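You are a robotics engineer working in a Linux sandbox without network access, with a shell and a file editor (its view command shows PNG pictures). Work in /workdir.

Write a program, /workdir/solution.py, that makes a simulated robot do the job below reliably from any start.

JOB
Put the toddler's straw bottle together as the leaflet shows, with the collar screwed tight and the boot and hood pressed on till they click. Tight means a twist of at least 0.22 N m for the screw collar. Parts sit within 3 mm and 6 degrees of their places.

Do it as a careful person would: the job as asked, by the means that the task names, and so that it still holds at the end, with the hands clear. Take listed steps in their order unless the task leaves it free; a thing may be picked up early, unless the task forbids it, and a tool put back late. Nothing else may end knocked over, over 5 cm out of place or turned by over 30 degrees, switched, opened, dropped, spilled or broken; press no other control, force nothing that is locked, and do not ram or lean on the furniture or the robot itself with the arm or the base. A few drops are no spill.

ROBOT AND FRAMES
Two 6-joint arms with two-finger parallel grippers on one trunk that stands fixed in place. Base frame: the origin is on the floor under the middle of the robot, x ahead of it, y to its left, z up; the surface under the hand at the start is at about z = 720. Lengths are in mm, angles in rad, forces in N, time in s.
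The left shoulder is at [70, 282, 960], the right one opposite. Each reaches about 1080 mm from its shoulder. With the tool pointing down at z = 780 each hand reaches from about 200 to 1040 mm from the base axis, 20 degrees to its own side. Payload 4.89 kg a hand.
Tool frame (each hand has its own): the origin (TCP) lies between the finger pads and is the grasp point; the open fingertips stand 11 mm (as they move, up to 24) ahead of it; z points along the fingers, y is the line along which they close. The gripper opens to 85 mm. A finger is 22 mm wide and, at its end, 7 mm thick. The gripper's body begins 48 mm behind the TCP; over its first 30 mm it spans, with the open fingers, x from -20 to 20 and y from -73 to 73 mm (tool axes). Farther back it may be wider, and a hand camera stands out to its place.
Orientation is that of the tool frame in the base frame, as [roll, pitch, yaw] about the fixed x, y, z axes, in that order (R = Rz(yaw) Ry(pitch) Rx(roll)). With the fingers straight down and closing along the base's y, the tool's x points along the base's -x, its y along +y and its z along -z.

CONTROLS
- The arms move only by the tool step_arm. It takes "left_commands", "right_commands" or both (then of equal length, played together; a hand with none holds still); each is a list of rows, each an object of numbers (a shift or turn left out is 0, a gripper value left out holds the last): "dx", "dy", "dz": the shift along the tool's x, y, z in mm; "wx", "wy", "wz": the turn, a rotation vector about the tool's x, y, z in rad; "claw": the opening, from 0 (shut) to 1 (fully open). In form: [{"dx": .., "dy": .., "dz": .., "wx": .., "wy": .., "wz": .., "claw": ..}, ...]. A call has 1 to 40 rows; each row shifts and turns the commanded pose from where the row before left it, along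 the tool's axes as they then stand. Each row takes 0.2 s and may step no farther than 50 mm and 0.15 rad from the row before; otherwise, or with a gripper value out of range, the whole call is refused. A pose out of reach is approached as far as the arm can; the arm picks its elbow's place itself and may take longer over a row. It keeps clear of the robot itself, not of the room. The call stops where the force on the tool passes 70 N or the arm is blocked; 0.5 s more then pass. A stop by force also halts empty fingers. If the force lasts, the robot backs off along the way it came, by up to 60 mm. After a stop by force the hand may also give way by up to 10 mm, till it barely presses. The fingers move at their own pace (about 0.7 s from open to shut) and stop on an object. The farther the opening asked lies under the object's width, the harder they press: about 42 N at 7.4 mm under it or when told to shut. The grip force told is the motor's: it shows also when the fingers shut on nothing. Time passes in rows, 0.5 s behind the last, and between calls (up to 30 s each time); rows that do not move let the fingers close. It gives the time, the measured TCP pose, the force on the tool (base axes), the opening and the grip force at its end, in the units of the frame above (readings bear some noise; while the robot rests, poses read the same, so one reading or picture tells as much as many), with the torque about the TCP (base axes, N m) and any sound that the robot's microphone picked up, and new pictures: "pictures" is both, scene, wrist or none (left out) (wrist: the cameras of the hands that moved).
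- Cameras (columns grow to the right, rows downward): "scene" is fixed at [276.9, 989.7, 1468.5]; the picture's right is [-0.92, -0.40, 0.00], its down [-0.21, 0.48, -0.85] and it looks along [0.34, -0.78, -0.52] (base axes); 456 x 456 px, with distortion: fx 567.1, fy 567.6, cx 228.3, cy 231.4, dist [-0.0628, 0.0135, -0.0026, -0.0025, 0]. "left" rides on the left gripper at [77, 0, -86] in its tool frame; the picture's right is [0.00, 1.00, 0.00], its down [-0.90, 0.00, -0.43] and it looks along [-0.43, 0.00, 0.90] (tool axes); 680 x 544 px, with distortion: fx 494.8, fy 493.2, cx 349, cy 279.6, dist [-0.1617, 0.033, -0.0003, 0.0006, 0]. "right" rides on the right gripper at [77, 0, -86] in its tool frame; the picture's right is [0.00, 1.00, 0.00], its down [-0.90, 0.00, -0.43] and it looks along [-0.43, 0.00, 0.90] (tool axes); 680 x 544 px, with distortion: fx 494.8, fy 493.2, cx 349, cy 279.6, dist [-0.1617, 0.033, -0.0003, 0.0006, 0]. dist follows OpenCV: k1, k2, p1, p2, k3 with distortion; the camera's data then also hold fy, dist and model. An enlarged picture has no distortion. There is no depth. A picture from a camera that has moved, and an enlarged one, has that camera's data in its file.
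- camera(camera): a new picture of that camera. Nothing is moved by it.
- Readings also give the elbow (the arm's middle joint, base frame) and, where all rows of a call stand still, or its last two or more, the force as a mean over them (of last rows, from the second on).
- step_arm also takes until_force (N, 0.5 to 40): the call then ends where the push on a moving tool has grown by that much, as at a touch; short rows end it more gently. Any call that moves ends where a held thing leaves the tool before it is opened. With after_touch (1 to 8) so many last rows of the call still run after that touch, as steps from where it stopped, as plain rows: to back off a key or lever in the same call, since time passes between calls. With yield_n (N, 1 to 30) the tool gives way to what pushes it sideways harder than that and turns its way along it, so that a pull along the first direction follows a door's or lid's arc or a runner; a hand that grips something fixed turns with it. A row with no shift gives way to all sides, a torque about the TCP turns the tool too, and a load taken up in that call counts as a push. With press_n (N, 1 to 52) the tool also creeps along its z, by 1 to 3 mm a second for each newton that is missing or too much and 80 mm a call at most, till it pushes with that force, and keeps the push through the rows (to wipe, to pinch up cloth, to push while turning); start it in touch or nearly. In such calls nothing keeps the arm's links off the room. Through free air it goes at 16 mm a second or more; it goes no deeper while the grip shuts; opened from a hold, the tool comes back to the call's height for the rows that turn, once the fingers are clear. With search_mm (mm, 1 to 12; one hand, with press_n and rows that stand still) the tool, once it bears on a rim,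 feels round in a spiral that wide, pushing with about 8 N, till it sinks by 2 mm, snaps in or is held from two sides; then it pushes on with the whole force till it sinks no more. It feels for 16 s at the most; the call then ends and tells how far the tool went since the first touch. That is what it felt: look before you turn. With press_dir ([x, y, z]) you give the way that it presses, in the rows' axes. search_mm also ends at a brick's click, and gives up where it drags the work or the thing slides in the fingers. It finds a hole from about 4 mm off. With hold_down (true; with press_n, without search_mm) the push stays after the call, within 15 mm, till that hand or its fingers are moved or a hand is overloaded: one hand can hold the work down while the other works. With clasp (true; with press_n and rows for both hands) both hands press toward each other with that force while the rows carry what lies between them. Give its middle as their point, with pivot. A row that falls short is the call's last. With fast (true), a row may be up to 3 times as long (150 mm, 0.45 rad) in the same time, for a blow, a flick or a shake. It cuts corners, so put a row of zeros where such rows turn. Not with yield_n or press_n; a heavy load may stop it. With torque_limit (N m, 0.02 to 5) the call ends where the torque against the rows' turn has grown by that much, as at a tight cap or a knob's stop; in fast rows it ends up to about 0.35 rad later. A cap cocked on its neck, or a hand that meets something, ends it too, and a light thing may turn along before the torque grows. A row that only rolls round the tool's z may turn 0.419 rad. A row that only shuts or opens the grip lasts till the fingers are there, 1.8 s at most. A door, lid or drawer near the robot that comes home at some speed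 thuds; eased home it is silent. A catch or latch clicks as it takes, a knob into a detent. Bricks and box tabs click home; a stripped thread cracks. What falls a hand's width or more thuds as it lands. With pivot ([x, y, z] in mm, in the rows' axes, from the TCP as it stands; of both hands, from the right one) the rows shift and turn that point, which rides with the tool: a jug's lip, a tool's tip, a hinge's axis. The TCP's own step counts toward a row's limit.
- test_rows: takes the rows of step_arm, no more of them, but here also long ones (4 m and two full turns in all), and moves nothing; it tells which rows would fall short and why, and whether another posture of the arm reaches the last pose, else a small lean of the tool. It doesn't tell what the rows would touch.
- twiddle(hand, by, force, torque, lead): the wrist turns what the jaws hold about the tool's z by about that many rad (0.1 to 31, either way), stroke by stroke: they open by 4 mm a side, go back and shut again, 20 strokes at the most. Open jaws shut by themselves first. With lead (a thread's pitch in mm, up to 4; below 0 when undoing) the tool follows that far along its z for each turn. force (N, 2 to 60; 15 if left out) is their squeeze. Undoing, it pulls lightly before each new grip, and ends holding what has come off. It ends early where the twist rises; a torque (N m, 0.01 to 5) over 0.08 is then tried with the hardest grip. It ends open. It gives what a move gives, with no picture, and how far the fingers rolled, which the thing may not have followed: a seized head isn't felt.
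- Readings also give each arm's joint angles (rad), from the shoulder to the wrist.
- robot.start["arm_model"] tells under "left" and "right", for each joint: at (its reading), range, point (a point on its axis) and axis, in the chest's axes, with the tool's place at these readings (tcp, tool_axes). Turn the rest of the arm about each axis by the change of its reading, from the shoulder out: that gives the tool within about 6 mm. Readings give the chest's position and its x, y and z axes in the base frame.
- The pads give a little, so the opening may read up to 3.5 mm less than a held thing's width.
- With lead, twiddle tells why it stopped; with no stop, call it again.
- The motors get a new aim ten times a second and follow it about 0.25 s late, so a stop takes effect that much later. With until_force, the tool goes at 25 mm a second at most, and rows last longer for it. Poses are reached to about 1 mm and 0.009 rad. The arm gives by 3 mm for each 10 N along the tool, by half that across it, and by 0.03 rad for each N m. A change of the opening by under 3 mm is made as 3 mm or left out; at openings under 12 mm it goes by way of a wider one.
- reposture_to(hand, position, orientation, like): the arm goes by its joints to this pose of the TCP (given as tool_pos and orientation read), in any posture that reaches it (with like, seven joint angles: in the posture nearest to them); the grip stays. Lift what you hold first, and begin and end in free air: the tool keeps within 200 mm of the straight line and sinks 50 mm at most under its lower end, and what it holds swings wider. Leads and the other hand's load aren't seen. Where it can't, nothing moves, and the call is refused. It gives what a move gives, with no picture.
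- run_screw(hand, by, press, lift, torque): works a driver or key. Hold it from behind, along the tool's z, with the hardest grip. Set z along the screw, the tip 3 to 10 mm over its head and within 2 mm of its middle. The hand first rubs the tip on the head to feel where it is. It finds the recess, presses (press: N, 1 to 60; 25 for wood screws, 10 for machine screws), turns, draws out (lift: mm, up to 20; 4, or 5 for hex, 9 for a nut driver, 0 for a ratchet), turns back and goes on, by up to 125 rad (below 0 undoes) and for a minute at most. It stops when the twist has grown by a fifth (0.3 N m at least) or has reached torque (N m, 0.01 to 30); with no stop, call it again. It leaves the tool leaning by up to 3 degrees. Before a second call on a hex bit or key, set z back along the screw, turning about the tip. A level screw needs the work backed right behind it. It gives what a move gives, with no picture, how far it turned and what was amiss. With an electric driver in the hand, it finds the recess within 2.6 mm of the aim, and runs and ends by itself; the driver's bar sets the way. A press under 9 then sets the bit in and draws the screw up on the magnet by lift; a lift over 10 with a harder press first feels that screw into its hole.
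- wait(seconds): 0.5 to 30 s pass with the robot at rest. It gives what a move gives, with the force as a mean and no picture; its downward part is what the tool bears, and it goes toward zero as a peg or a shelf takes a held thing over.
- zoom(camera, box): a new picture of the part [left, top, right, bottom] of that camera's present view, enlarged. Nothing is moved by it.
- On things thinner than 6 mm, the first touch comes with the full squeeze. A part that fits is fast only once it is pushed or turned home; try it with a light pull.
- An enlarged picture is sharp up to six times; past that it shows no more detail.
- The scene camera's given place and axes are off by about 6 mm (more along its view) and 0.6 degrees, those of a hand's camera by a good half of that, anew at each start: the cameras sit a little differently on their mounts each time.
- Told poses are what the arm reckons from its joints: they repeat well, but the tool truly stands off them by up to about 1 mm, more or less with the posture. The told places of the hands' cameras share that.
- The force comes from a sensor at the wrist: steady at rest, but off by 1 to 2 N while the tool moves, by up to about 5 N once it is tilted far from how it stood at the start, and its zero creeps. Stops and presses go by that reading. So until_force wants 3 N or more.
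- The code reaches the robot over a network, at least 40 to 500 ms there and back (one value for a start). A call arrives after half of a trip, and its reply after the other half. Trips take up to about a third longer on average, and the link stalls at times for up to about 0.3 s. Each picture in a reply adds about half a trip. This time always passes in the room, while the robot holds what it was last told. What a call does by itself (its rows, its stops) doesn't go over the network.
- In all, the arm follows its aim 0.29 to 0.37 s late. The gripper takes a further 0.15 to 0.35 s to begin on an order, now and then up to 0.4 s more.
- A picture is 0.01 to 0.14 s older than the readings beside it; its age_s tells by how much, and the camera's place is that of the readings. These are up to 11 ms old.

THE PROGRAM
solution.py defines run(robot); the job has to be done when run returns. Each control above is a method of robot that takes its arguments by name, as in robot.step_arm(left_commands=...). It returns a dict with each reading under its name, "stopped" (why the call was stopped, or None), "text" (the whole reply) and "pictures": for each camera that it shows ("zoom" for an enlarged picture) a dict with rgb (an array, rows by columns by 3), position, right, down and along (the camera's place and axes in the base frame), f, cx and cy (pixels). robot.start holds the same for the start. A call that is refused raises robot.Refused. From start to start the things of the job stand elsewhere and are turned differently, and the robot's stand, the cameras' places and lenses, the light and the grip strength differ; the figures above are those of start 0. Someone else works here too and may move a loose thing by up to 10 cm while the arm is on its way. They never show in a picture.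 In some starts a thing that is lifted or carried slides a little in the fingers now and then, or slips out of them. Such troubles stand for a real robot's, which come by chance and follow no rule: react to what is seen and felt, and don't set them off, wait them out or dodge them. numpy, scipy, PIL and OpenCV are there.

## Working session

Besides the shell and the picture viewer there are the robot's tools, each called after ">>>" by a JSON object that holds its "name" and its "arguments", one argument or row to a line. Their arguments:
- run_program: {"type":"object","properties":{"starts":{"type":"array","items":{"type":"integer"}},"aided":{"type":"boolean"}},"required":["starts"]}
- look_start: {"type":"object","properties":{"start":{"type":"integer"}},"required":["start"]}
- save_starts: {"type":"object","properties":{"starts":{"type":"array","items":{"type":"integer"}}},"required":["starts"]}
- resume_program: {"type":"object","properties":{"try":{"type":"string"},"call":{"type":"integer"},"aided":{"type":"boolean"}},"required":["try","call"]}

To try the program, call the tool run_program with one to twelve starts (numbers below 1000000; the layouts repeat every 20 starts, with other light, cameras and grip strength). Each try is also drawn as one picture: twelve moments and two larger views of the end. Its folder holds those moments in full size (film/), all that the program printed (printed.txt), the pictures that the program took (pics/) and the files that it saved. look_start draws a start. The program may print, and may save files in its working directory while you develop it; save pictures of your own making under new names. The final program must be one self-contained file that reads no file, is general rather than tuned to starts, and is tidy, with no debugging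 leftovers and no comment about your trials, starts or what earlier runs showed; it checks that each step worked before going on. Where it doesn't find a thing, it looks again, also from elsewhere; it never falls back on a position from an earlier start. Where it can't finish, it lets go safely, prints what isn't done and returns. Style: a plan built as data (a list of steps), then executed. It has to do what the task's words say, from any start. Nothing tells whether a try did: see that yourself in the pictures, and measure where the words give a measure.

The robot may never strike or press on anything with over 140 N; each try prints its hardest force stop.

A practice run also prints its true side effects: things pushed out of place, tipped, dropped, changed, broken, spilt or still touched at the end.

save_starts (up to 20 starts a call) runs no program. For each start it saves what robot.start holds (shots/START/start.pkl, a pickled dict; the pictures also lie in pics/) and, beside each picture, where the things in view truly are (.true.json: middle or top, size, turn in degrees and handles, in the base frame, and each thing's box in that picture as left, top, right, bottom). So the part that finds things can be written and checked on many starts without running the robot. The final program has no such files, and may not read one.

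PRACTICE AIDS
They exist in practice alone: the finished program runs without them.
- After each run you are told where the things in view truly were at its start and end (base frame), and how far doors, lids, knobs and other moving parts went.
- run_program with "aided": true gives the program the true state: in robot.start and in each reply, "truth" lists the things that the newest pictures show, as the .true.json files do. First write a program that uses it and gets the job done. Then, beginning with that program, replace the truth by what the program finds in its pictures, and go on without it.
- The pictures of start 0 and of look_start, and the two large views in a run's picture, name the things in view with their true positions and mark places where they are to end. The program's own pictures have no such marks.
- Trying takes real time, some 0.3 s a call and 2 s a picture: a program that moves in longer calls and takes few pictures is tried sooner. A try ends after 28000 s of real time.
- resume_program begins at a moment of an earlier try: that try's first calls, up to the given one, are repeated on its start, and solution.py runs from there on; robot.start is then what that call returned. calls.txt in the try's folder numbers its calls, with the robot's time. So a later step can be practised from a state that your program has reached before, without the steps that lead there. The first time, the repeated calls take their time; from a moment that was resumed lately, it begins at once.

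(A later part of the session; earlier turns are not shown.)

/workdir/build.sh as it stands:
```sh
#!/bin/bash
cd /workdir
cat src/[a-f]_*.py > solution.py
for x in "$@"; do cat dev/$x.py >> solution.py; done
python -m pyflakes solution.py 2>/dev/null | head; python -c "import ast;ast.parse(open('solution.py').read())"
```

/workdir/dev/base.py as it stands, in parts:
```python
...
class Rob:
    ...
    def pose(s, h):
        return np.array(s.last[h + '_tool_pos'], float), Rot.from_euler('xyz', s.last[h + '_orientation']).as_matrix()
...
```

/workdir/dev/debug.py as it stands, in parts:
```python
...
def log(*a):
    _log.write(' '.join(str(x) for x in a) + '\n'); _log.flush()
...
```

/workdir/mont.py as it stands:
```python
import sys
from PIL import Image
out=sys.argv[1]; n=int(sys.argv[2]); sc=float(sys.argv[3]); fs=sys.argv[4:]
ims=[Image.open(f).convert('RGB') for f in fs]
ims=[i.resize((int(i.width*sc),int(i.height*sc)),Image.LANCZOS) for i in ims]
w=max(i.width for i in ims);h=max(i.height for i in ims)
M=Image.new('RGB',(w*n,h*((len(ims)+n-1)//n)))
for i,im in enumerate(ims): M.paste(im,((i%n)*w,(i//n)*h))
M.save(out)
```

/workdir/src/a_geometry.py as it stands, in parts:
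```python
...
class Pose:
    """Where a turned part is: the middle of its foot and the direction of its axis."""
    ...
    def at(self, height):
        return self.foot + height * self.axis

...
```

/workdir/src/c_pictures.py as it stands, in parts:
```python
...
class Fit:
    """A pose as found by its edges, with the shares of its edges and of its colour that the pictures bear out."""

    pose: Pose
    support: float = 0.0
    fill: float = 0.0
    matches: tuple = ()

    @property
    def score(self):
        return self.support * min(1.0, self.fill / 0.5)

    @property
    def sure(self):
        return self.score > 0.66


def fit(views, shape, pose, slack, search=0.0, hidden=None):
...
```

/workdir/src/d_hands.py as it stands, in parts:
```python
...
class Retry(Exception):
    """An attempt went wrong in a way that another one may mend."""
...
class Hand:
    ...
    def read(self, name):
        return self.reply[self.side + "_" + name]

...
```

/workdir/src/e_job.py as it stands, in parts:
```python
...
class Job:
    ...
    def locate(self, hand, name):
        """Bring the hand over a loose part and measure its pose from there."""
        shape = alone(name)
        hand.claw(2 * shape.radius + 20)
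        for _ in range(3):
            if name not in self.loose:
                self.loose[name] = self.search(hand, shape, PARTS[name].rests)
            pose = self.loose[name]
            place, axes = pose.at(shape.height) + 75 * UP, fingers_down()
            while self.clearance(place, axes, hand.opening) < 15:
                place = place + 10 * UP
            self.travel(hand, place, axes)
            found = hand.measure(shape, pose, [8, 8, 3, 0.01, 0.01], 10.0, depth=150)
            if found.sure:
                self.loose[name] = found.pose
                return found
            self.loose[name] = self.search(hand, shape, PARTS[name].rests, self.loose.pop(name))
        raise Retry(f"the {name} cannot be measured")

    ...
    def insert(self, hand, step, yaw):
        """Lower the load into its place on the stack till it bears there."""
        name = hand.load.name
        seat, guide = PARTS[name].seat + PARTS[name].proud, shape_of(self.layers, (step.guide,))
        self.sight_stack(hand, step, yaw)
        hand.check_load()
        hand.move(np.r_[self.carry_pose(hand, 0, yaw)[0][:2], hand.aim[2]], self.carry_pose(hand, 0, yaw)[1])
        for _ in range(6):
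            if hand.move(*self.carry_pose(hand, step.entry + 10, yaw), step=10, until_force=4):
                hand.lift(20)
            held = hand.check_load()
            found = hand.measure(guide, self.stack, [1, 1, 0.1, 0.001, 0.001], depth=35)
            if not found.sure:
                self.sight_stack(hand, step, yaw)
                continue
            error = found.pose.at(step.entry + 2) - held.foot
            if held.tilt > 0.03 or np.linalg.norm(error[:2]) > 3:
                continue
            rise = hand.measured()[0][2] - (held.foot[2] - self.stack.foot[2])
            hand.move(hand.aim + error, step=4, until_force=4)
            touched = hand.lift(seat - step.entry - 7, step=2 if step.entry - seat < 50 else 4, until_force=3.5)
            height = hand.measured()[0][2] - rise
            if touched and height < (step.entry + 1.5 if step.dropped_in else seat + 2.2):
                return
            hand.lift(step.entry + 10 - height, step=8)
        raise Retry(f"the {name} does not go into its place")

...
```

```bash
cd /workdir; cut -c1-210 runs/019_start1/log.txt | grep -v "^  c[0-9]* t[0-9.]* . n[0-9]*  p" 
```

```text
== gauge the right camera (call 2)
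  #0 see boot [685.49  27.54 720.7 ] dtop [0.39 0.07 0.87] ax [-3.62 -2.95] sup 0.99 fill 1.00
  mount [-4.18 -4.44 -0.15] [ 1.18 -0.53 -2.21] [ 1.73 -0.3   0.26] [678.59  22.16 719.86] 0.8775319143001499
== find the lid's parts (call 27)
  #1 see disc [ 667.84 -153.96  723.35] dtop [ 0.38  0.36 -0.36] ax [ 0.24 -1.  ] sup 1.00 fill 1.00
  #2 see straw [ 833.24 -236.37  723.8 ] dtop [0.29 0.33 0.19] ax [-5.88  0.78] sup 0.86 fill 0.70
  #3 see spout [ 672.23 -244.11  722.68] dtop [0.41 0.32 0.09] ax [ 0.04 -2.16] sup 0.95 fill 1.00
  #4 see collar [ 748.03 -149.87  723.5 ] dtop [0.39 0.5  1.41] ax [-3.16 -3.5 ] sup 0.98 fill 1.00
  #5 see hood [ 830.61 -150.78  723.51] dtop [0.08 0.29 0.65] ax [-3.84 -2.04] sup 1.00 fill 0.89
== gauge the left camera (call 35)
  #6 see boot [673.12  21.22 722.13] dtop [0.39 0.52 0.94] ax [1.91 3.98] sup 0.98 fill 1.00
  mount [-0.54  4.85  4.34] [-0.07  3.58  0.13] [-0.22  0.51 -0.91] [678.74  21.83 719.92] 1.2661822649242747
== find the body's parts (call 60)
  #7 see bottle [699.52 255.24 723.84] dtop [0.3  0.38 0.15] ax [-0.7   1.12] sup 0.97 fill 0.92
  #8 see handles [829.25 205.43 785.69] dtop [0.2  0.27 0.35] ax [ 4.22 -1.27] sup 0.97 fill 1.00
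  #9 see ring [707.11 160.42 732.03] dtop [ 0.4   0.49 -0.66] ax [-5.87 -2.32] sup 0.96 fill 1.00
== press the bottle into the boot (call 66)
  #10 see bottle [699.28 255.32 724.04] dtop [ 0.14 -0.19  0.2 ] ax [ 2.22 -0.96] sup 0.92 fill 0.86
  c74 t93.2 l n5 {'until_force': 5} p[699.8, 255.6, 852.7] o[3.14 0.   3.14] F[0.0, 0.6, -0.1] Mz0.02 w53.2  
  #11 held bottle [698.97 255.09 760.13] ax [3.47 0.45] in tool [  0.85  -0.28 128.76] [-5.8   0.33] sup 0.87 fill 0.91
  #12 see boot [678.67  21.95 719.98] dtop [-0.03  0.1   0.06] ax [ 1.18 -0.78] sup 0.98 fill 0.99
  #13 held bottle [702.12  13.24 796.7 ] ax [-0.34 -2.54] in tool [  1.01  -0.27 128.86] [-8.95 -0.32] sup 0.91 fill 0.86
  c85 t106.8 l n4 {'until_force': 4} p[678.7, 22.2, 885.4] o[3.14 0.01 2.79] F[-0.1, -0.2, -0.2] Mz0.0 w40.4  
  #14 held bottle [678.89  21.92 756.71] ax [-2.54 -1.1 ] in tool [  1.07  -0.26 128.77] [-9.22 -0.46] sup 0.93 fill 0.85
  #15 see boot [678.62  21.86 720.  ] dtop [-0.07 -0.07  0.02] ax [ 0.45 -0.13] sup 0.96 fill 0.99
  c88 t108.9 l n3 {'until_force': 4} p[678.7, 22.2, 876.8] o[3.14 0.01 2.79] F[0.3, 0.2, -0.1] Mz0.0 w40.4  
  c89 t112.3 l n14 {'until_force': 3.5} p[678.9, 22.1, 855.5] o[3.14 0.01 2.79] F[0.4, 0.6, 0.3] Mz0.0 w40.4 stopped in row 14 (left hand): the force on the tool changed by as much as  
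  c90 t114.7 l n8 {'press_n': 15} p[679.6, 22.1, 855.2] o[3.14 0.01 2.79] F[-0.6, 0.1, 15.2] Mz0.01 w40.4  
  c91 t117.0 l n8 {'press_n': 25} p[680.3, 21.4, 855.1] o[3.14 0.02 2.79] F[-1.2, 1.4, 23.3] Mz0.01 w40.4  
  c92 t119.4 l n8 {'press_n': 35} p[680.3, 21.5, 854.0] o[3.14 0.02 2.79] F[-4.6, 2.4, 33.0] Mz0.0 w40.4  snap
  #16 see bottle [680.13  21.67 720.45] dtop [ 1.87 -0.54  0.47] ax [ 3.29 -2.07] sup 0.97 fill 0.79
== look at the bottle's print (call 97)
  print bearing -9.849498785496683
== put the handles on (call 100)
  #18 see handles [829.14 205.94 786.75] dtop [-0.08  0.5   1.07] ax [ 8.43 -2.52] sup 0.97 fill 0.99
  handles bearing -86.22631008987415
  c111 t146.0 l n3 {'until_force': 5} p[830.2, 205.5, 805.0] o[-3.14 -0.01 -1.51] F[-0.3, -0.5, -0.3] Mz-0.01 w67.6  
  #20 held handles [830.24 206.25 822.45] ax [ 5.29 -1.58] in tool [-0.57 -0.15 18.4 ] [-1.12 -7.97] sup 0.96 fill 0.99
  #21 see bottle [680.55  21.17 720.54] dtop [ 1.79 -0.37  0.56] ax [-0.41  2.91] sup 0.78 fill 0.52
  #22 held handles [683.73  46.9  927.51] ax [-7.99  3.95] in tool [-0.57 -0.13 18.39] [-0.98 -4.12] sup 0.97 fill 0.93
  c122 t160.9 l n7 {'until_force': 4} p[680.7, 21.2, 883.2] o[-3.13 -0.   -1.74] F[-0.4, 0.3, 0.0] Mz0.01 w54.8  
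  #23 held handles [680.97  21.53 864.58] ax [-5.65  5.09] in tool [-0.62 -0.14 18.42] [-2.4  -6.34] sup 0.97 fill 0.95
  #24 see bottle [680.58  21.38 720.56] dtop [ 0.06 -0.14  0.02] ax [-0.21  0.36] sup 0.91 fill 0.62
  c125 t162.9 l n2 {'until_force': 4} p[680.6, 20.8, 876.0] o[-3.13 -0.   -1.74] F[-0.3, -0.2, -0.2] Mz0.01 w54.8  
  c126 t167.1 l n17 {'until_force': 3.5} p[680.6, 21.0, 848.2] o[-3.13 -0.   -1.74] F[-0.3, 0.1, 0.0] Mz0.01 w54.8 stopped in row 17 (left hand): the force on the tool changed by as much as  
  #25 see handles [680.23  20.96 719.9 ] dtop [ 0.6  -0.27 -0.64] ax [7.48 2.85] sup 0.95 fill 0.94
== put the neck ring on (call 131)
  #26 see ring [707.49 160.76 732.33] dtop [0.4  0.35 0.3 ] ax [-0.62 -0.93] sup 1.00 fill 1.00
  c142 t190.8 l n2 {'until_force': 5} p[730.1, 161.3, 761.3] o[3.14 0.   1.57] F[0.4, -0.2, -0.2] Mz0.02 w15.6  
  c143 t193.0 l n7 {'until_force': 3} p[730.0, 161.5, 755.9] o[3.14 0.   1.57] F[-0.1, 0.0, 2.1] Mz0.02 w15.6  
  #27 held ring [707.56 160.91 768.71] ax [37.09 -1.86] in tool [  0.08 -22.39  22.53] [-3.49 37.16] sup 1.00 fill 0.98
  #28 see bottle [680.62  22.21 720.24] dtop [-0.14  0.2  -0.3 ] ax [-1.93 -3.3 ] sup 0.97 fill 0.56
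  #29 held ring [680.8   -3.34 905.26] ax [-2.27  1.55] in tool [  0.1  -22.41  22.62] [-4.12 36.07] sup 1.00 fill 0.99
  c154 t205.6 l n5 {'until_force': 4} p[702.4, 22.0, 888.3] o[3.1  0.01 1.57] F[-0.9, -0.5, -0.1] Mz0.0 w6.8  
  #30 held ring [680.76  21.79 864.9 ] ax [-4.5  -0.59] in tool [  0.11 -22.41  22.57] [-6.17 33.51] sup 1.00 fill 1.00
  #31 see bottle [680.47  21.64 720.3 ] dtop [ 0.05 -0.17  0.06] ax [-0.48 -0.35] sup 0.97 fill 0.11
  #32 see bottle [680.43  22.04 720.37] dtop [-0.15 -0.19  0.13] ax [-1.66 -3.47] sup 0.96 fill 0.56
  c161 t212.3 l n5 {'until_force': 4} p[702.6, 21.8, 887.9] o[3.1  0.01 1.57] F[-0.5, -0.3, 0.5] Mz0.03 w6.4  
  #33 held ring [680.52  21.6  864.78] ax [-7.04 -0.35] in tool [  0.13 -22.41  22.59] [-6.04 31.28] sup 1.00 fill 0.99
  #34 see bottle [680.22  21.54 720.43] dtop [-0.07 -0.07  0.06] ax [-0.6  -0.27] sup 0.96 fill 0.12
  #35 see bottle [680.65  22.02 720.25] dtop [ 0.24  0.03 -0.12] ax [-1.49 -3.08] sup 0.97 fill 0.57
  c168 t219.1 l n5 {'until_force': 4} p[702.5, 21.2, 887.9] o[3.1  0.01 1.57] F[-0.5, -1.3, 0.1] Mz0.01 w6.4  
  #36 held ring [680.82  20.83 864.54] ax [-8.24 -0.77] in tool [  0.14 -22.41  22.61] [-6.19 30.11] sup 1.00 fill 0.99
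  #37 see bottle [680.46  21.42 720.31] dtop [-0.07 -0.2   0.06] ax [-0.62 -0.17] sup 0.90 fill 0.14
  #38 see bottle [680.92  22.12 720.34] dtop [0.22 0.09 0.09] ax [-1.89 -3.22] sup 0.95 fill 0.57
  c175 t226.0 l n5 {'until_force': 4} p[702.5, 21.9, 888.2] o[3.1  0.01 1.57] F[-0.7, -1.1, 0.2] Mz0.01 w6.4  
  #39 held ring [680.88  21.71 864.51] ax [-9.22  0.06] in tool [  0.14 -22.41  22.66] [-5.61 29.1 ] sup 0.99 fill 0.99
  #40 see bottle [680.33  21.52 720.39] dtop [-0.4  -0.22  0.06] ax [-0.44 -0.36] sup 0.96 fill 0.11
  #41 see bottle [680.66  21.77 720.47] dtop [-0.29 -0.33  0.13] ax [-2.1  -3.08] sup 0.96 fill 0.55
  c182 t232.8 l n5 {'until_force': 4} p[702.4, 22.5, 887.9] o[3.1  0.01 1.57] F[-0.4, 0.1, -0.5] Mz0.0 w6.4  
  #42 held ring [680.71  22.19 864.6 ] ax [-10.95  -0.18] in tool [  0.15 -22.41  22.69] [-6.07 27.33] sup 1.00 fill 1.00
  #43 see bottle [680.3   21.71 720.52] dtop [-0.14  0.3   0.05] ax [-0.45 -0.39] sup 0.96 fill 0.11
  #44 see bottle [680.75  21.89 720.49] dtop [0.11 0.1  0.02] ax [-2.02 -3.2 ] sup 0.95 fill 0.54
  c189 t239.6 l n5 {'until_force': 4} p[702.7, 22.1, 888.1] o[3.11 0.01 1.57] F[-0.4, -0.6, -0.2] Mz0.02 w6.4  
  #45 held ring [680.93  21.91 864.88] ax [-6.18  3.25] in tool [  0.16 -22.4   22.7 ] [-6.19 25.91] sup 1.00 fill 0.99
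  #46 see bottle [680.44  21.81 720.53] dtop [-0.11  0.31  0.04] ax [-0.46 -0.26] sup 0.91 fill 0.11
  #47 see bottle [680.84  22.03 720.29] dtop [ 0.14  0.14 -0.19] ax [-1.65 -3.14] sup 0.95 fill 0.53
!! put the neck ring on: the ring does not go into its place
!! Stopped: the ring does not go into its place. Not done: put the neck ring on; put the disc in; put the straw in; put the spout on; put the collar on; hold the bottle; screw the collar tight; let the bottle g
cpu 10.451100646
```

```bash
cd /workdir; python mont.py /tmp/m.png 3 0.62 runs/019_start1/dbg_0{12,15,17,21,28,31}_*.jpg
```

```text
(no output)
```

View /tmp/m.png

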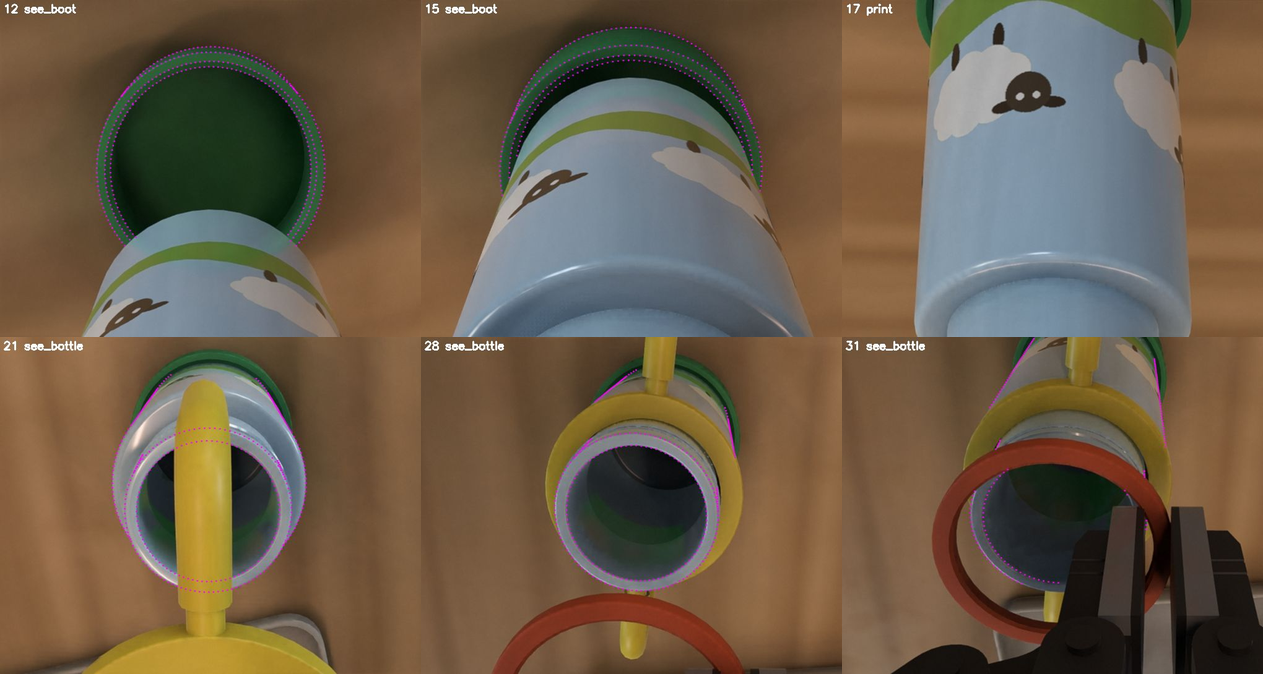

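```bash
cd /workdir; python - <<'E'
s=open('src/c_pictures.py').read()
s=s.replace('''    @property
    def sure(self):
        return self.score > 0.66
''','''    @property
    def sure(self):
        return self.score > 0.66

    @property
    def holds(self):
        """Enough for a thing that is known to be there, whatever its colour looks like."""
        return self.support > 0.62
''')
open('src/c_pictures.py','w').write(s)
s=open('src/e_job.py').read()
s=s.replace('''            if found.sure:
                self.stack = Pose(found.pose.at(step.entry)''','''            if found.holds:
                self.stack = Pose(found.pose.at(step.entry)''')
s=s.replace('''            if not found.sure:
                self.sight_stack''','''            if not found.holds:
                self.sight_stack''')
s=s.replace('''        if not found.sure:
            raise Retry("the bottle does not show ahead''','''        if not found.holds:
            raise Retry("the bottle does not show ahead''')
open('src/e_job.py','w').write(s)
E
./build.sh debug
```

```text
(no output)
```

>>> {"name": "run_program", "arguments": {
  "starts": [1,2,3,4]
}}

```text
start 1: the program ran to its end; ended at 305 s after 226 calls; force stops 0; side effects: none; picture: runs/020_start1/film.png
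truly, at the start (base frame, mm): bottle boot middle [679.0, 22.0, 733.0], turned -142.0 degrees; handle ring middle [829.0, 206.0, 760.0], turned -85.0 degrees; neck ring middle [708.0, 161.0, 734.0], turned 5.0 degrees; straw disc middle [668.0, -155.0, 736.0], turned 3.0 degrees; valve straw middle [833.0, -237.0, 795.0], turned 3.0 degrees; drinking spout middle [673.0, -244.0, 745.0], turned 3.0 degrees; toddler bottle middle [700.0, 256.0, 789.0], turned -85.0 degrees; screw collar middle [748.0, -151.0, 740.0], turned 3.0 degrees; spout hood middle [830.0, -152.0, 745.0], turned 3.0 degrees; lid parts tray middle [750.0, -196.0, 742.0], turned -87.0 degrees; straw bottle tray middle [764.0, 211.0, 756.0], turned -85.0 degrees
truly, at the end (base frame, mm): bottle boot middle [681.0, 22.0, 733.0], turned -142.0 degrees; handle ring middle [681.0, 22.0, 803.0], turned -98.0 degrees; neck ring middle [681.0, 22.0, 837.0], turned -1.0 degrees; straw disc middle [681.0, 22.0, 856.0], turned 7.0 degrees; valve straw middle [681.0, 21.0, 809.0], turned 3.0 degrees; drinking spout middle [729.0, -237.0, 745.0], turned 7.0 degrees; toddler bottle middle [681.0, 22.0, 790.0], turned -104.0 degrees; screw collar middle [748.0, -151.0, 740.0], turned 3.0 degrees; spout hood middle [830.0, -152.0, 745.0], turned 3.0 degrees; lid parts tray middle [750.0, -196.0, 742.0], turned -87.0 degrees; straw bottle leaflet middle [1010.0, 0.0, 853.0], turned -90.0 degrees
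c226 put the spout on: the fingers did not shut on the spout
c226 Stopped: the fingers did not shut on the spout. Not done: put the spout on; put the collar on; hold the bottle; screw the collar tight; let the bottle go; put the hood on; press the hood till it clicks.

start 2: the program ran to its end; ended at 434 s after 321 calls; force stops 0; side effects: sippy collar is still touched; picture: runs/020_start2/film.png
truly, at the start (base frame, mm): bottle boot middle [658.0, 25.0, 733.0], turned -5.0 degrees; handle ring middle [805.0, 219.0, 760.0], turned -83.0 degrees; neck ring middle [685.0, 169.0, 734.0], turned 7.0 degrees; straw disc middle [655.0, -166.0, 736.0], turned -1.0 degrees; valve straw middle [814.0, -258.0, 795.0], turned -1.0 degrees; drinking spout middle [654.0, -256.0, 745.0], turned -1.0 degrees; toddler bottle middle [673.0, 263.0, 789.0], turned -83.0 degrees; screw collar middle [735.0, -167.0, 740.0], turned -1.0 degrees; spout hood middle [817.0, -173.0, 745.0], turned -1.0 degrees; lid parts tray middle [734.0, -212.0, 742.0], turned -91.0 degrees; straw bottle tray middle [739.0, 221.0, 756.0], turned -83.0 degrees
truly, at the end (base frame, mm): bottle boot middle [658.0, 25.0, 733.0], turned -5.0 degrees; handle ring middle [659.0, 24.0, 803.0], turned -98.0 degrees; neck ring middle [659.0, 25.0, 837.0], turned 8.0 degrees; straw disc middle [657.0, 25.0, 856.0], turned 0.0 degrees; drinking spout middle [657.0, 25.0, 879.0], turned 1.0 degrees; toddler bottle middle [658.0, 25.0, 790.0], turned -102.0 degrees; screw collar middle [656.0, 25.0, 926.0], turned -1.0 degrees; spout hood middle [817.0, -173.0, 745.0], turned -1.0 degrees; straw bottle tray middle [739.0, 221.0, 756.0], turned -83.0 degrees; lid parts tray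 middle [734.0, -212.0, 742.0], turned -91.0 degrees; straw bottle leaflet middle [998.0, -59.0, 853.0], turned -89.0 degrees
c321 put the collar on: the collar does not go into its place
c321 Stopped: the collar does not go into its place. Not done: put the collar on; hold the bottle; screw the collar tight; let the bottle go; put the hood on; press the hood till it clicks.

start 3: the program ran to its end; ended at 463 s after 300 calls; force stops 0; side effects: sippy collar is still touched; picture: runs/020_start3/film.png
truly, at the start (base frame, mm): bottle boot middle [696.0, 2.0, 733.0], turned -52.0 degrees; handle ring middle [820.0, 204.0, 760.0], turned -84.0 degrees; neck ring middle [700.0, 155.0, 734.0], turned 6.0 degrees; straw disc middle [656.0, -121.0, 736.0], turned -15.0 degrees; valve straw middle [786.0, -251.0, 795.0], turned -15.0 degrees; drinking spout middle [632.0, -208.0, 745.0], turned -15.0 degrees; toddler bottle middle [689.0, 249.0, 789.0], turned -84.0 degrees; screw collar middle [733.0, -143.0, 740.0], turned -15.0 degrees; spout hood middle [811.0, -169.0, 745.0], turned -15.0 degrees; lid parts tray middle [721.0, -186.0, 742.0], turned -105.0 degrees; straw bottle tray middle [755.0, 206.0, 756.0], turned -84.0 degrees
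truly, at the end (base frame, mm): bottle boot middle [697.0, 1.0, 733.0], turned -51.0 degrees; handle ring middle [698.0, 1.0, 803.0], turned -97.0 degrees; neck ring middle [698.0, 1.0, 837.0], turned 7.0 degrees; straw disc middle [696.0, 2.0, 856.0], turned -11.0 degrees; drinking spout middle [696.0, 2.0, 879.0], turned -16.0 degrees; toddler bottle middle [697.0, 1.0, 790.0], turned -102.0 degrees; screw collar middle [695.0, 3.0, 928.0], turned -16.0 degrees; spout hood middle [811.0, -169.0, 745.0], turned -15.0 degrees; lid parts tray middle [721.0, -186.0, 742.0], turned -105.0 degrees; straw bottle tray middle [755.0, 206.0, 756.0], turned -84.0 degrees; straw bottle leaflet middle [1006.0, -1.0, 853.0], turned -91.0 degrees
c300 put the collar on: the collar does not go into its place
c300 Stopped: the collar does not go into its place. Not done: put the collar on; hold the bottle; screw the collar tight; let the bottle go; put the hood on; press the hood till it clicks.

start 4: the program ran to its end; ended at 582 s after 388 calls; force stops 0; side effects: none; picture: runs/020_start4/film.png
truly, at the start (base frame, mm): bottle boot middle [613.0, 139.0, 733.0], turned -169.0 degrees; handle ring middle [765.0, 297.0, 760.0], turned -92.0 degrees; neck ring middle [639.0, 266.0, 734.0], turned -2.0 degrees; straw disc middle [615.0, -68.0, 736.0], turned 0.0 degrees; valve straw middle [775.0, -159.0, 795.0], turned 0.0 degrees; drinking spout middle [615.0, -158.0, 745.0], turned 0.0 degrees; toddler bottle middle [642.0, 361.0, 789.0], turned -92.0 degrees; screw collar middle [695.0, -68.0, 740.0], turned 0.0 degrees; spout hood middle [777.0, -74.0, 745.0], turned 0.0 degrees; straw bottle tray middle [700.0, 309.0, 756.0], turned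 -92.0 degrees; lid parts tray middle [695.0, -113.0, 742.0], turned -90.0 degrees
truly, at the end (base frame, mm): bottle boot middle [612.0, 140.0, 733.0], turned -170.0 degrees; handle ring middle [611.0, 140.0, 803.0], turned -114.0 degrees; neck ring middle [612.0, 140.0, 837.0], turned -4.0 degrees; straw disc middle [612.0, 140.0, 855.0], turned -6.0 degrees; toddler bottle middle [612.0, 140.0, 790.0], turned -113.0 degrees; screw collar middle [612.0, 140.0, 855.0], turned -7.0 degrees; spout hood middle [612.0, 140.0, 886.0], turned 0.0 degrees; straw bottle tray middle [700.0, 309.0, 756.0], turned -92.0 degrees
c386 The bottle is put together.
```

```bash
cd /workdir; cat > lg.sh <<'E'
#!/bin/bash
# usage: lg.sh run "from pattern" [lines]
grep -v "^  c[0-9]* t[0-9.]* . n[0-9]*  p[^s]*$" /workdir/runs/$1/log.txt | sed -e 's/stopped in row \([0-9]*\) ([a-z]* hand): /STOP\1 /; s/the force on the tool changed by as much as/touch/; s/ o\[[^]]*\]//' | sed -n "/$2/,\$p" | head -${3:-60} | cut -c1-190
E
chmod +x lg.sh; ./lg.sh 020_start2 "== put the spout" 36; ./lg.sh 020_start3 "== put the spout" 30
```

```text
== put the spout on (call 217)
  #47 see spout [ 654.28 -256.38  725.1 ] dtop [1.34 0.12 0.93] ax [3.22 1.48] sup 0.92 fill 1.00
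  c225 t303.5 r n6 {'until_force': 5} p[654.9, -255.6, 754.6] F[-0.5, -0.5, 0.8] Mz-0.02 w36.1  
  #48 held spout [ 654.68 -255.96  760.01] ax [21.3 -0.9] in tool [ 0.46 -0.18 30.78] [-24.39  -2.49] sup 0.98 fill 1.00
  #49 see disc [657.5   24.38 721.68] dtop [ 0.09 -0.33 -0.16] ax [ 0.25 -0.28] sup 0.88 fill 0.97
  #50 held spout [682.09  25.66 932.  ] ax [-2.37  0.09] in tool [ 0.58 -0.08 30.74] [-26.88  -5.54] sup 0.98 fill 0.99
  c235 t316.2 r n5 {'until_force': 4} p[657.9, 23.9, 922.9] F[-0.2, -0.4, 0.2] Mz-0.01 w23.5  
  #51 held spout [658.32  23.55 891.96] ax [-1.89  1.84] in tool [ 0.47 -0.14 30.9 ] [-27.55  -3.53] sup 0.95 fill 0.99
  #52 see disc [657.87  24.2  721.69] dtop [ 0.33 -0.13  0.  ] ax [0.03 0.01] sup 0.97 fill 0.96
  c238 t318.3 r n3 {'until_force': 4} p[656.9, 24.5, 914.1] F[0.1, -0.4, 0.3] Mz0.0 w23.5  
  c239 t321.3 r n15 {'until_force': 3.5} p[657.1, 24.2, 896.9] F[0.0, -0.4, -0.1] Mz-0.02 w23.5 STOP12 touch 
  c241 t323.9 r n1 {'until_force': 4} p[656.9, 24.0, 922.8] F[-0.1, -0.5, 0.4] Mz-0.02 w23.5  
  #53 held spout [657.31  23.68 891.79] ax [-3.16  2.51] in tool [ 0.46 -0.18 30.85] [-26.1   -3.09] sup 0.96 fill 0.99
  #54 see disc [657.81  23.82 721.68] dtop [ 0.27 -0.51 -0.  ] ax [0.02 0.01] sup 0.95 fill 0.99
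  c244 t325.9 r n3 {'until_force': 4} p[657.5, 24.8, 914.9] F[-0.3, -0.7, 0.3] Mz-0.02 w23.5  
  c245 t329.0 r n15 {'until_force': 3.5} p[656.8, 25.0, 897.3] F[0.0, -0.7, 0.4] Mz-0.01 w23.5 STOP12 touch 
  c247 t331.5 r n1 {'until_force': 4} p[657.3, 24.0, 923.1] F[0.0, -0.8, 0.0] Mz-0.02 w23.5  
  #55 held spout [657.81  23.67 892.16] ax [-2.86  2.48] in tool [ 0.45 -0.17 30.88] [-26.33  -3.16] sup 0.98 fill 0.99
  #56 see disc [657.79  23.96 721.68] dtop [ 0.25 -0.38 -0.  ] ax [0.02 0.01] sup 0.96 fill 0.95
  c250 t333.5 r n3 {'until_force': 4} p[657.5, 24.4, 914.3] F[-0.2, -0.6, 0.7] Mz-0.01 w23.5  
  c251 t336.5 r n15 {'until_force': 3.5} p[657.6, 24.9, 896.7] F[0.0, -0.8, -0.2] Mz-0.03 w23.5 STOP12 touch 
  c253 t339.1 r n1 {'until_force': 4} p[656.8, 24.4, 922.4] F[-0.2, 0.0, -0.2] Mz-0.02 w23.5  
  #57 held spout [657.52  24.21 891.67] ax [-3.18  1.8 ] in tool [ 0.45 -0.15 30.87] [-26.08  -3.79] sup 0.95 fill 0.99
  #58 see disc [657.74  24.04 721.68] dtop [ 0.2  -0.29 -0.  ] ax [0.02 0.01] sup 0.94 fill 0.98
  c256 t340.9 r n2 {'until_force': 4} p[657.1, 24.6, 915.0] F[-0.3, -0.8, 0.4] Mz-0.01 w23.5  
  c257 t343.9 r n15 {'until_force': 3.5} p[656.8, 23.9, 897.2] F[-0.2, -0.2, 0.9] Mz-0.01 w23.5 STOP12 touch 
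  c259 t346.4 r n1 {'until_force': 4} p[657.2, 24.5, 922.7] F[0.0, -0.3, 0.1] Mz-0.02 w23.5  
  #59 held spout [657.62  24.19 891.68] ax [-3.16  2.62] in tool [ 0.45 -0.17 30.87] [-26.1   -2.98] sup 0.97 fill 0.99
  #60 see disc [657.76  24.   721.68] dtop [ 0.22 -0.34 -0.  ] ax [0.02 0.01] sup 0.97 fill 0.98
  c262 t348.5 r n3 {'until_force': 4} p[657.0, 24.4, 914.6] F[-0.1, -0.1, 0.3] Mz-0.02 w23.5  
  c263 t352.2 r n15 {'until_force': 3.5} p[656.4, 24.6, 889.5] F[0.4, -0.6, 1.4] Mz-0.01 w23.5 STOP15 touch 
  #61 see spout [655.99  24.18 721.35] dtop [-1.1  -0.11 -0.34] ax [2.49 0.23] sup 0.96 fill 1.00
== put the collar on (call 268)
  #62 see collar [ 735.26 -167.05  725.49] dtop [0.56 0.22 0.7 ] ax [ 2.83 -0.68] sup 0.88 fill 1.00
  c276 t368.9 r n5 {'until_force': 5} p[736.2, -167.0, 753.8] F[-0.4, -0.5, 0.1] Mz-0.02 w64.4  
  #63 held collar [ 735.25 -167.06  761.35] ax [1.11 0.26] in tool [ 0.91 -0.14 28.56] [-4.47 -1.76] sup 0.88 fill 0.99
== put the spout on (call 218)
  #47 see spout [ 632.09 -208.17  724.28] dtop [ 0.44 -0.13  1.02] ax [3.23 0.71] sup 0.99 fill 1.00
  c226 t344.8 r n6 {'until_force': 5} p[631.9, -208.4, 753.9] F[0.2, -0.3, -0.1] Mz0.04 w36.3  
  #48 held spout [ 632.74 -207.92  759.56] ax [11.3  -0.47] in tool [-0.44 -0.02 30.19] [-11.17   7.99] sup 0.98 fill 0.99
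  #49 see disc [696.13   1.69 722.03] dtop [-0.96  0.21  1.53] ax [-0.82  0.04] sup 0.95 fill 0.95
  #50 held spout [721.34   0.23 932.2 ] ax [ 2.76 -2.8 ] in tool [-0.42 -0.05 30.21] [-12.27   9.18] sup 0.98 fill 0.62
  c236 t359.4 r n4 {'until_force': 4} p[695.7, 1.9, 922.5] F[0.2, 0.4, 0.2] Mz0.02 w23.9  
  #51 held spout [696.63   2.2  892.46] ax [ -3.38 -10.81] in tool [-0.42  0.06 30.17] [-11.29   6.2 ] sup 0.98 fill 0.58
  #52 see disc [696.19   1.4  722.02] dtop [ 0.19 -0.3  -0.01] ax [ 0.   -0.02] sup 0.92 fill 1.00
  c239 t362.0 r n3 {'until_force': 4} p[695.1, 1.4, 913.6] F[-0.1, 0.3, 0.5] Mz0.02 w23.9  
  c240 t366.1 r n15 {'until_force': 3.5} p[695.1, 1.2, 888.2] F[0.1, 0.2, 1.1] Mz0.03 w23.9 STOP15 touch 
  #53 see spout [695.86   1.9  720.9 ] dtop [ 0.01  0.14 -1.13] ax [ 0.86 -0.38] sup 1.00 fill 0.99
== put the collar on (call 245)
  #54 see collar [ 733.03 -142.41  724.65] dtop [-0.25 -0.15  0.74] ax [ 2.02 -1.88] sup 0.91 fill 1.00
  c255 t389.1 r n5 {'until_force': 5} p[733.6, -142.5, 753.3] F[0.1, 0.1, 0.1] Mz0.02 w64.0  
  #55 held collar [ 733.36 -142.54  760.98] ax [1.66 0.51] in tool [ 0.29 -0.07 28.64] [2.   6.18] sup 0.93 fill 1.00
  #56 see spout [695.1    1.96 722.27] dtop [-0.63 -0.04  0.24] ax [ 1.51 -1.72] sup 0.96 fill 0.95
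  #57 held collar [717.92  -9.8  952.49] ax [-1.26 -7.57] in tool [ 0.28 -0.07 28.59] [2.63 6.23] sup 0.93 fill 1.00
  c265 t403.4 r n4 {'until_force': 4} p[695.6, 2.4, 941.3] F[-0.3, 0.3, 0.2] Mz0.02 w51.2  
  #58 held collar [695.77   2.54 912.97] ax [-0.37 -5.76] in tool [ 0.27 -0.11 28.58] [2.97 7.88] sup 0.91 fill 1.00
  #59 see spout [695.54   1.61 722.27] dtop [ 0.17 -0.04 -0.  ] ax [-0.02  0.  ] sup 0.99 fill 0.97
  c268 t406.1 r n3 {'until_force': 4} p[696.0, 0.8, 933.0] F[0.5, 0.4, 0.2] Mz0.02 w51.2  
  c269 t409.9 r n16 {'until_force': 3.5} p[695.9, 2.0, 886.4] F[0.3, 0.7, -0.3] Mz0.02 w51.2 STOP15 touch 
  c271 t413.4 r n1 {'until_force': 4} p[695.7, 0.7, 940.4] F[0.2, 0.2, -0.5] Mz0.0 w51.2  
  #60 held collar [695.69   1.03 912.1 ] ax [-1.72 -5.34] in tool [ 0.26 -0.1  28.57] [4.22 7.74] sup 0.92 fill 1.00
  #61 see spout [695.54   1.82 722.27] dtop [0.16 0.16 0.  ] ax [-0.02 -0.01] sup 0.94 fill 0.97
  c274 t415.9 r n2 {'until_force': 4} p[695.6, 1.7, 932.7] F[0.5, 0.3, 0.4] Mz0.02 w51.2  
  c275 t419.9 r n16 {'until_force': 3.5} p[695.7, 2.0, 883.2] F[0.6, 0.1, 0.7] Mz0.02 w51.2 STOP16 touch 
  c277 t423.6 r n1 {'until_force': 4} p[696.0, 1.0, 941.7] F[0.3, 0.6, -0.3] Mz0.02 w51.2  
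  #62 held collar [696.17   1.34 913.31] ax [-3.92 -4.32] in tool [ 0.23 -0.1  28.58] [6.33 7.89] sup 0.92 fill 1.00
```

```bash
cd /workdir; sed -n '215,220p;266,270p' runs/020_start2/calls.txt | cut -c1-150; ls runs/020_start2/*.pkl; python mont.py /tmp/m.png 3 0.62 runs/020_start2/dbg_0{46,49,52,61,64,67}_*.jpg; ./lg.sh 020_start2 "== put the collar" 24
```

```text
215 289.6 s step_arm
216 291.3 s step_arm
217 291.6 s zoom
218 293.1 s step_arm
219 295.8 s step_arm
220 297.1 s step_arm
266 356.3 s step_arm
267 357.9 s step_arm
268 358.1 s zoom
269 359.2 s step_arm
270 361.3 s step_arm
runs/020_start2/state_0002.pkl
runs/020_start2/state_0027.pkl
runs/020_start2/state_0035.pkl
runs/020_start2/state_0060.pkl
runs/020_start2/state_0066.pkl
runs/020_start2/state_0096.pkl
runs/020_start2/state_0099.pkl
runs/020_start2/state_0130.pkl
runs/020_start2/state_0162.pkl
runs/020_start2/state_0191.pkl
runs/020_start2/state_0217.pkl
runs/020_start2/state_0268.pkl
== put the collar on (call 268)
  #62 see collar [ 735.26 -167.05  725.49] dtop [0.56 0.22 0.7 ] ax [ 2.83 -0.68] sup 0.88 fill 1.00
  c276 t368.9 r n5 {'until_force': 5} p[736.2, -167.0, 753.8] F[-0.4, -0.5, 0.1] Mz-0.02 w64.4  
  #63 held collar [ 735.25 -167.06  761.35] ax [1.11 0.26] in tool [ 0.91 -0.14 28.56] [-4.47 -1.76] sup 0.88 fill 0.99
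  #64 see spout [655.84  24.56 722.12] dtop [-1.36  0.09  0.44] ax [ 1.91 -0.73] sup 0.93 fill 1.00
  #65 held collar [682.44  24.44 951.31] ax [ 1.41 -0.14] in tool [ 0.91 -0.12 28.59] [-4.6  -1.59] sup 0.90 fill 1.00
  c286 t381.3 r n4 {'until_force': 4} p[656.9, 24.6, 939.9] F[-0.2, -0.1, 0.6] Mz-0.02 w52.1  
  #66 held collar [656.32  24.56 911.46] ax [-4.25 -0.08] in tool [ 0.87 -0.11 28.53] [-2.82 -1.49] sup 0.88 fill 0.99
  #67 see spout [656.34  24.22 722.12] dtop [ 0.16 -0.2  -0.  ] ax [0.02 0.01] sup 0.99 fill 0.95
  c289 t383.1 r n2 {'until_force': 4} p[656.5, 24.3, 933.0] F[-0.7, -0.2, -0.3] Mz-0.02 w52.1  
  c290 t386.9 r n16 {'until_force': 3.5} p[657.7, 24.1, 883.7] F[0.0, 0.7, 0.9] Mz-0.02 w52.1 STOP15 touch 
  c292 t390.2 r n1 {'until_force': 4} p[656.6, 24.4, 940.6] F[-0.5, 0.1, 0.2] Mz-0.03 w52.1  
  #68 held collar [656.    24.44 912.19] ax [-7.69 -0.86] in tool [ 0.82 -0.11 28.52] [ 0.35 -1.81] sup 0.89 fill 0.99
  #69 see spout [655.59  24.57 722.12] dtop [-0.6   0.14 -0.  ] ax [ 0.01 -0.01] sup 0.93 fill 0.90
  c295 t392.3 r n3 {'until_force': 4} p[656.4, 24.4, 932.7] F[-0.1, 0.1, 0.2] Mz-0.02 w52.1  
  c296 t396.1 r n16 {'until_force': 3.5} p[657.4, 24.3, 884.0] F[-0.2, -0.5, 0.4] Mz-0.02 w52.1 STOP15 touch 
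  c298 t399.4 r n1 {'until_force': 4} p[657.1, 24.5, 940.6] F[-0.4, -0.4, 0.1] Mz-0.02 w52.1  
  #70 held collar [656.92  24.37 912.08] ax [-10.48   0.54] in tool [ 0.77 -0.13 28.52] [ 3.35 -0.57] sup 0.89 fill 0.99
  #71 see spout [655.71  24.57 722.12] dtop [-0.48  0.14 -0.01] ax [0.01 0.  ] sup 0.96 fill 0.93
  c301 t401.6 r n3 {'until_force': 4} p[656.5, 25.5, 932.7] F[0.0, -0.1, 0.2] Mz-0.02 w52.1  
  c302 t405.2 r n16 {'until_force': 3.5} p[656.9, 24.9, 887.2] F[-0.3, -0.5, 0.2] Mz-0.01 w52.1 STOP14 touch 
  c304 t408.3 r n1 {'until_force': 4} p[656.5, 24.5, 940.0] F[-0.7, -0.4, 0.0] Mz-0.02 w52.1  
  #72 held collar [655.85  24.55 911.63] ax [-2.23  1.05] in tool [ 0.69 -0.14 28.5 ] [ 7.79 -0.25] sup 0.90 fill 0.99
  #73 see spout [655.51  24.99 722.11] dtop [-0.68  0.57 -0.01] ax [-0.02 -0.  ] sup 0.96 fill 0.93
```

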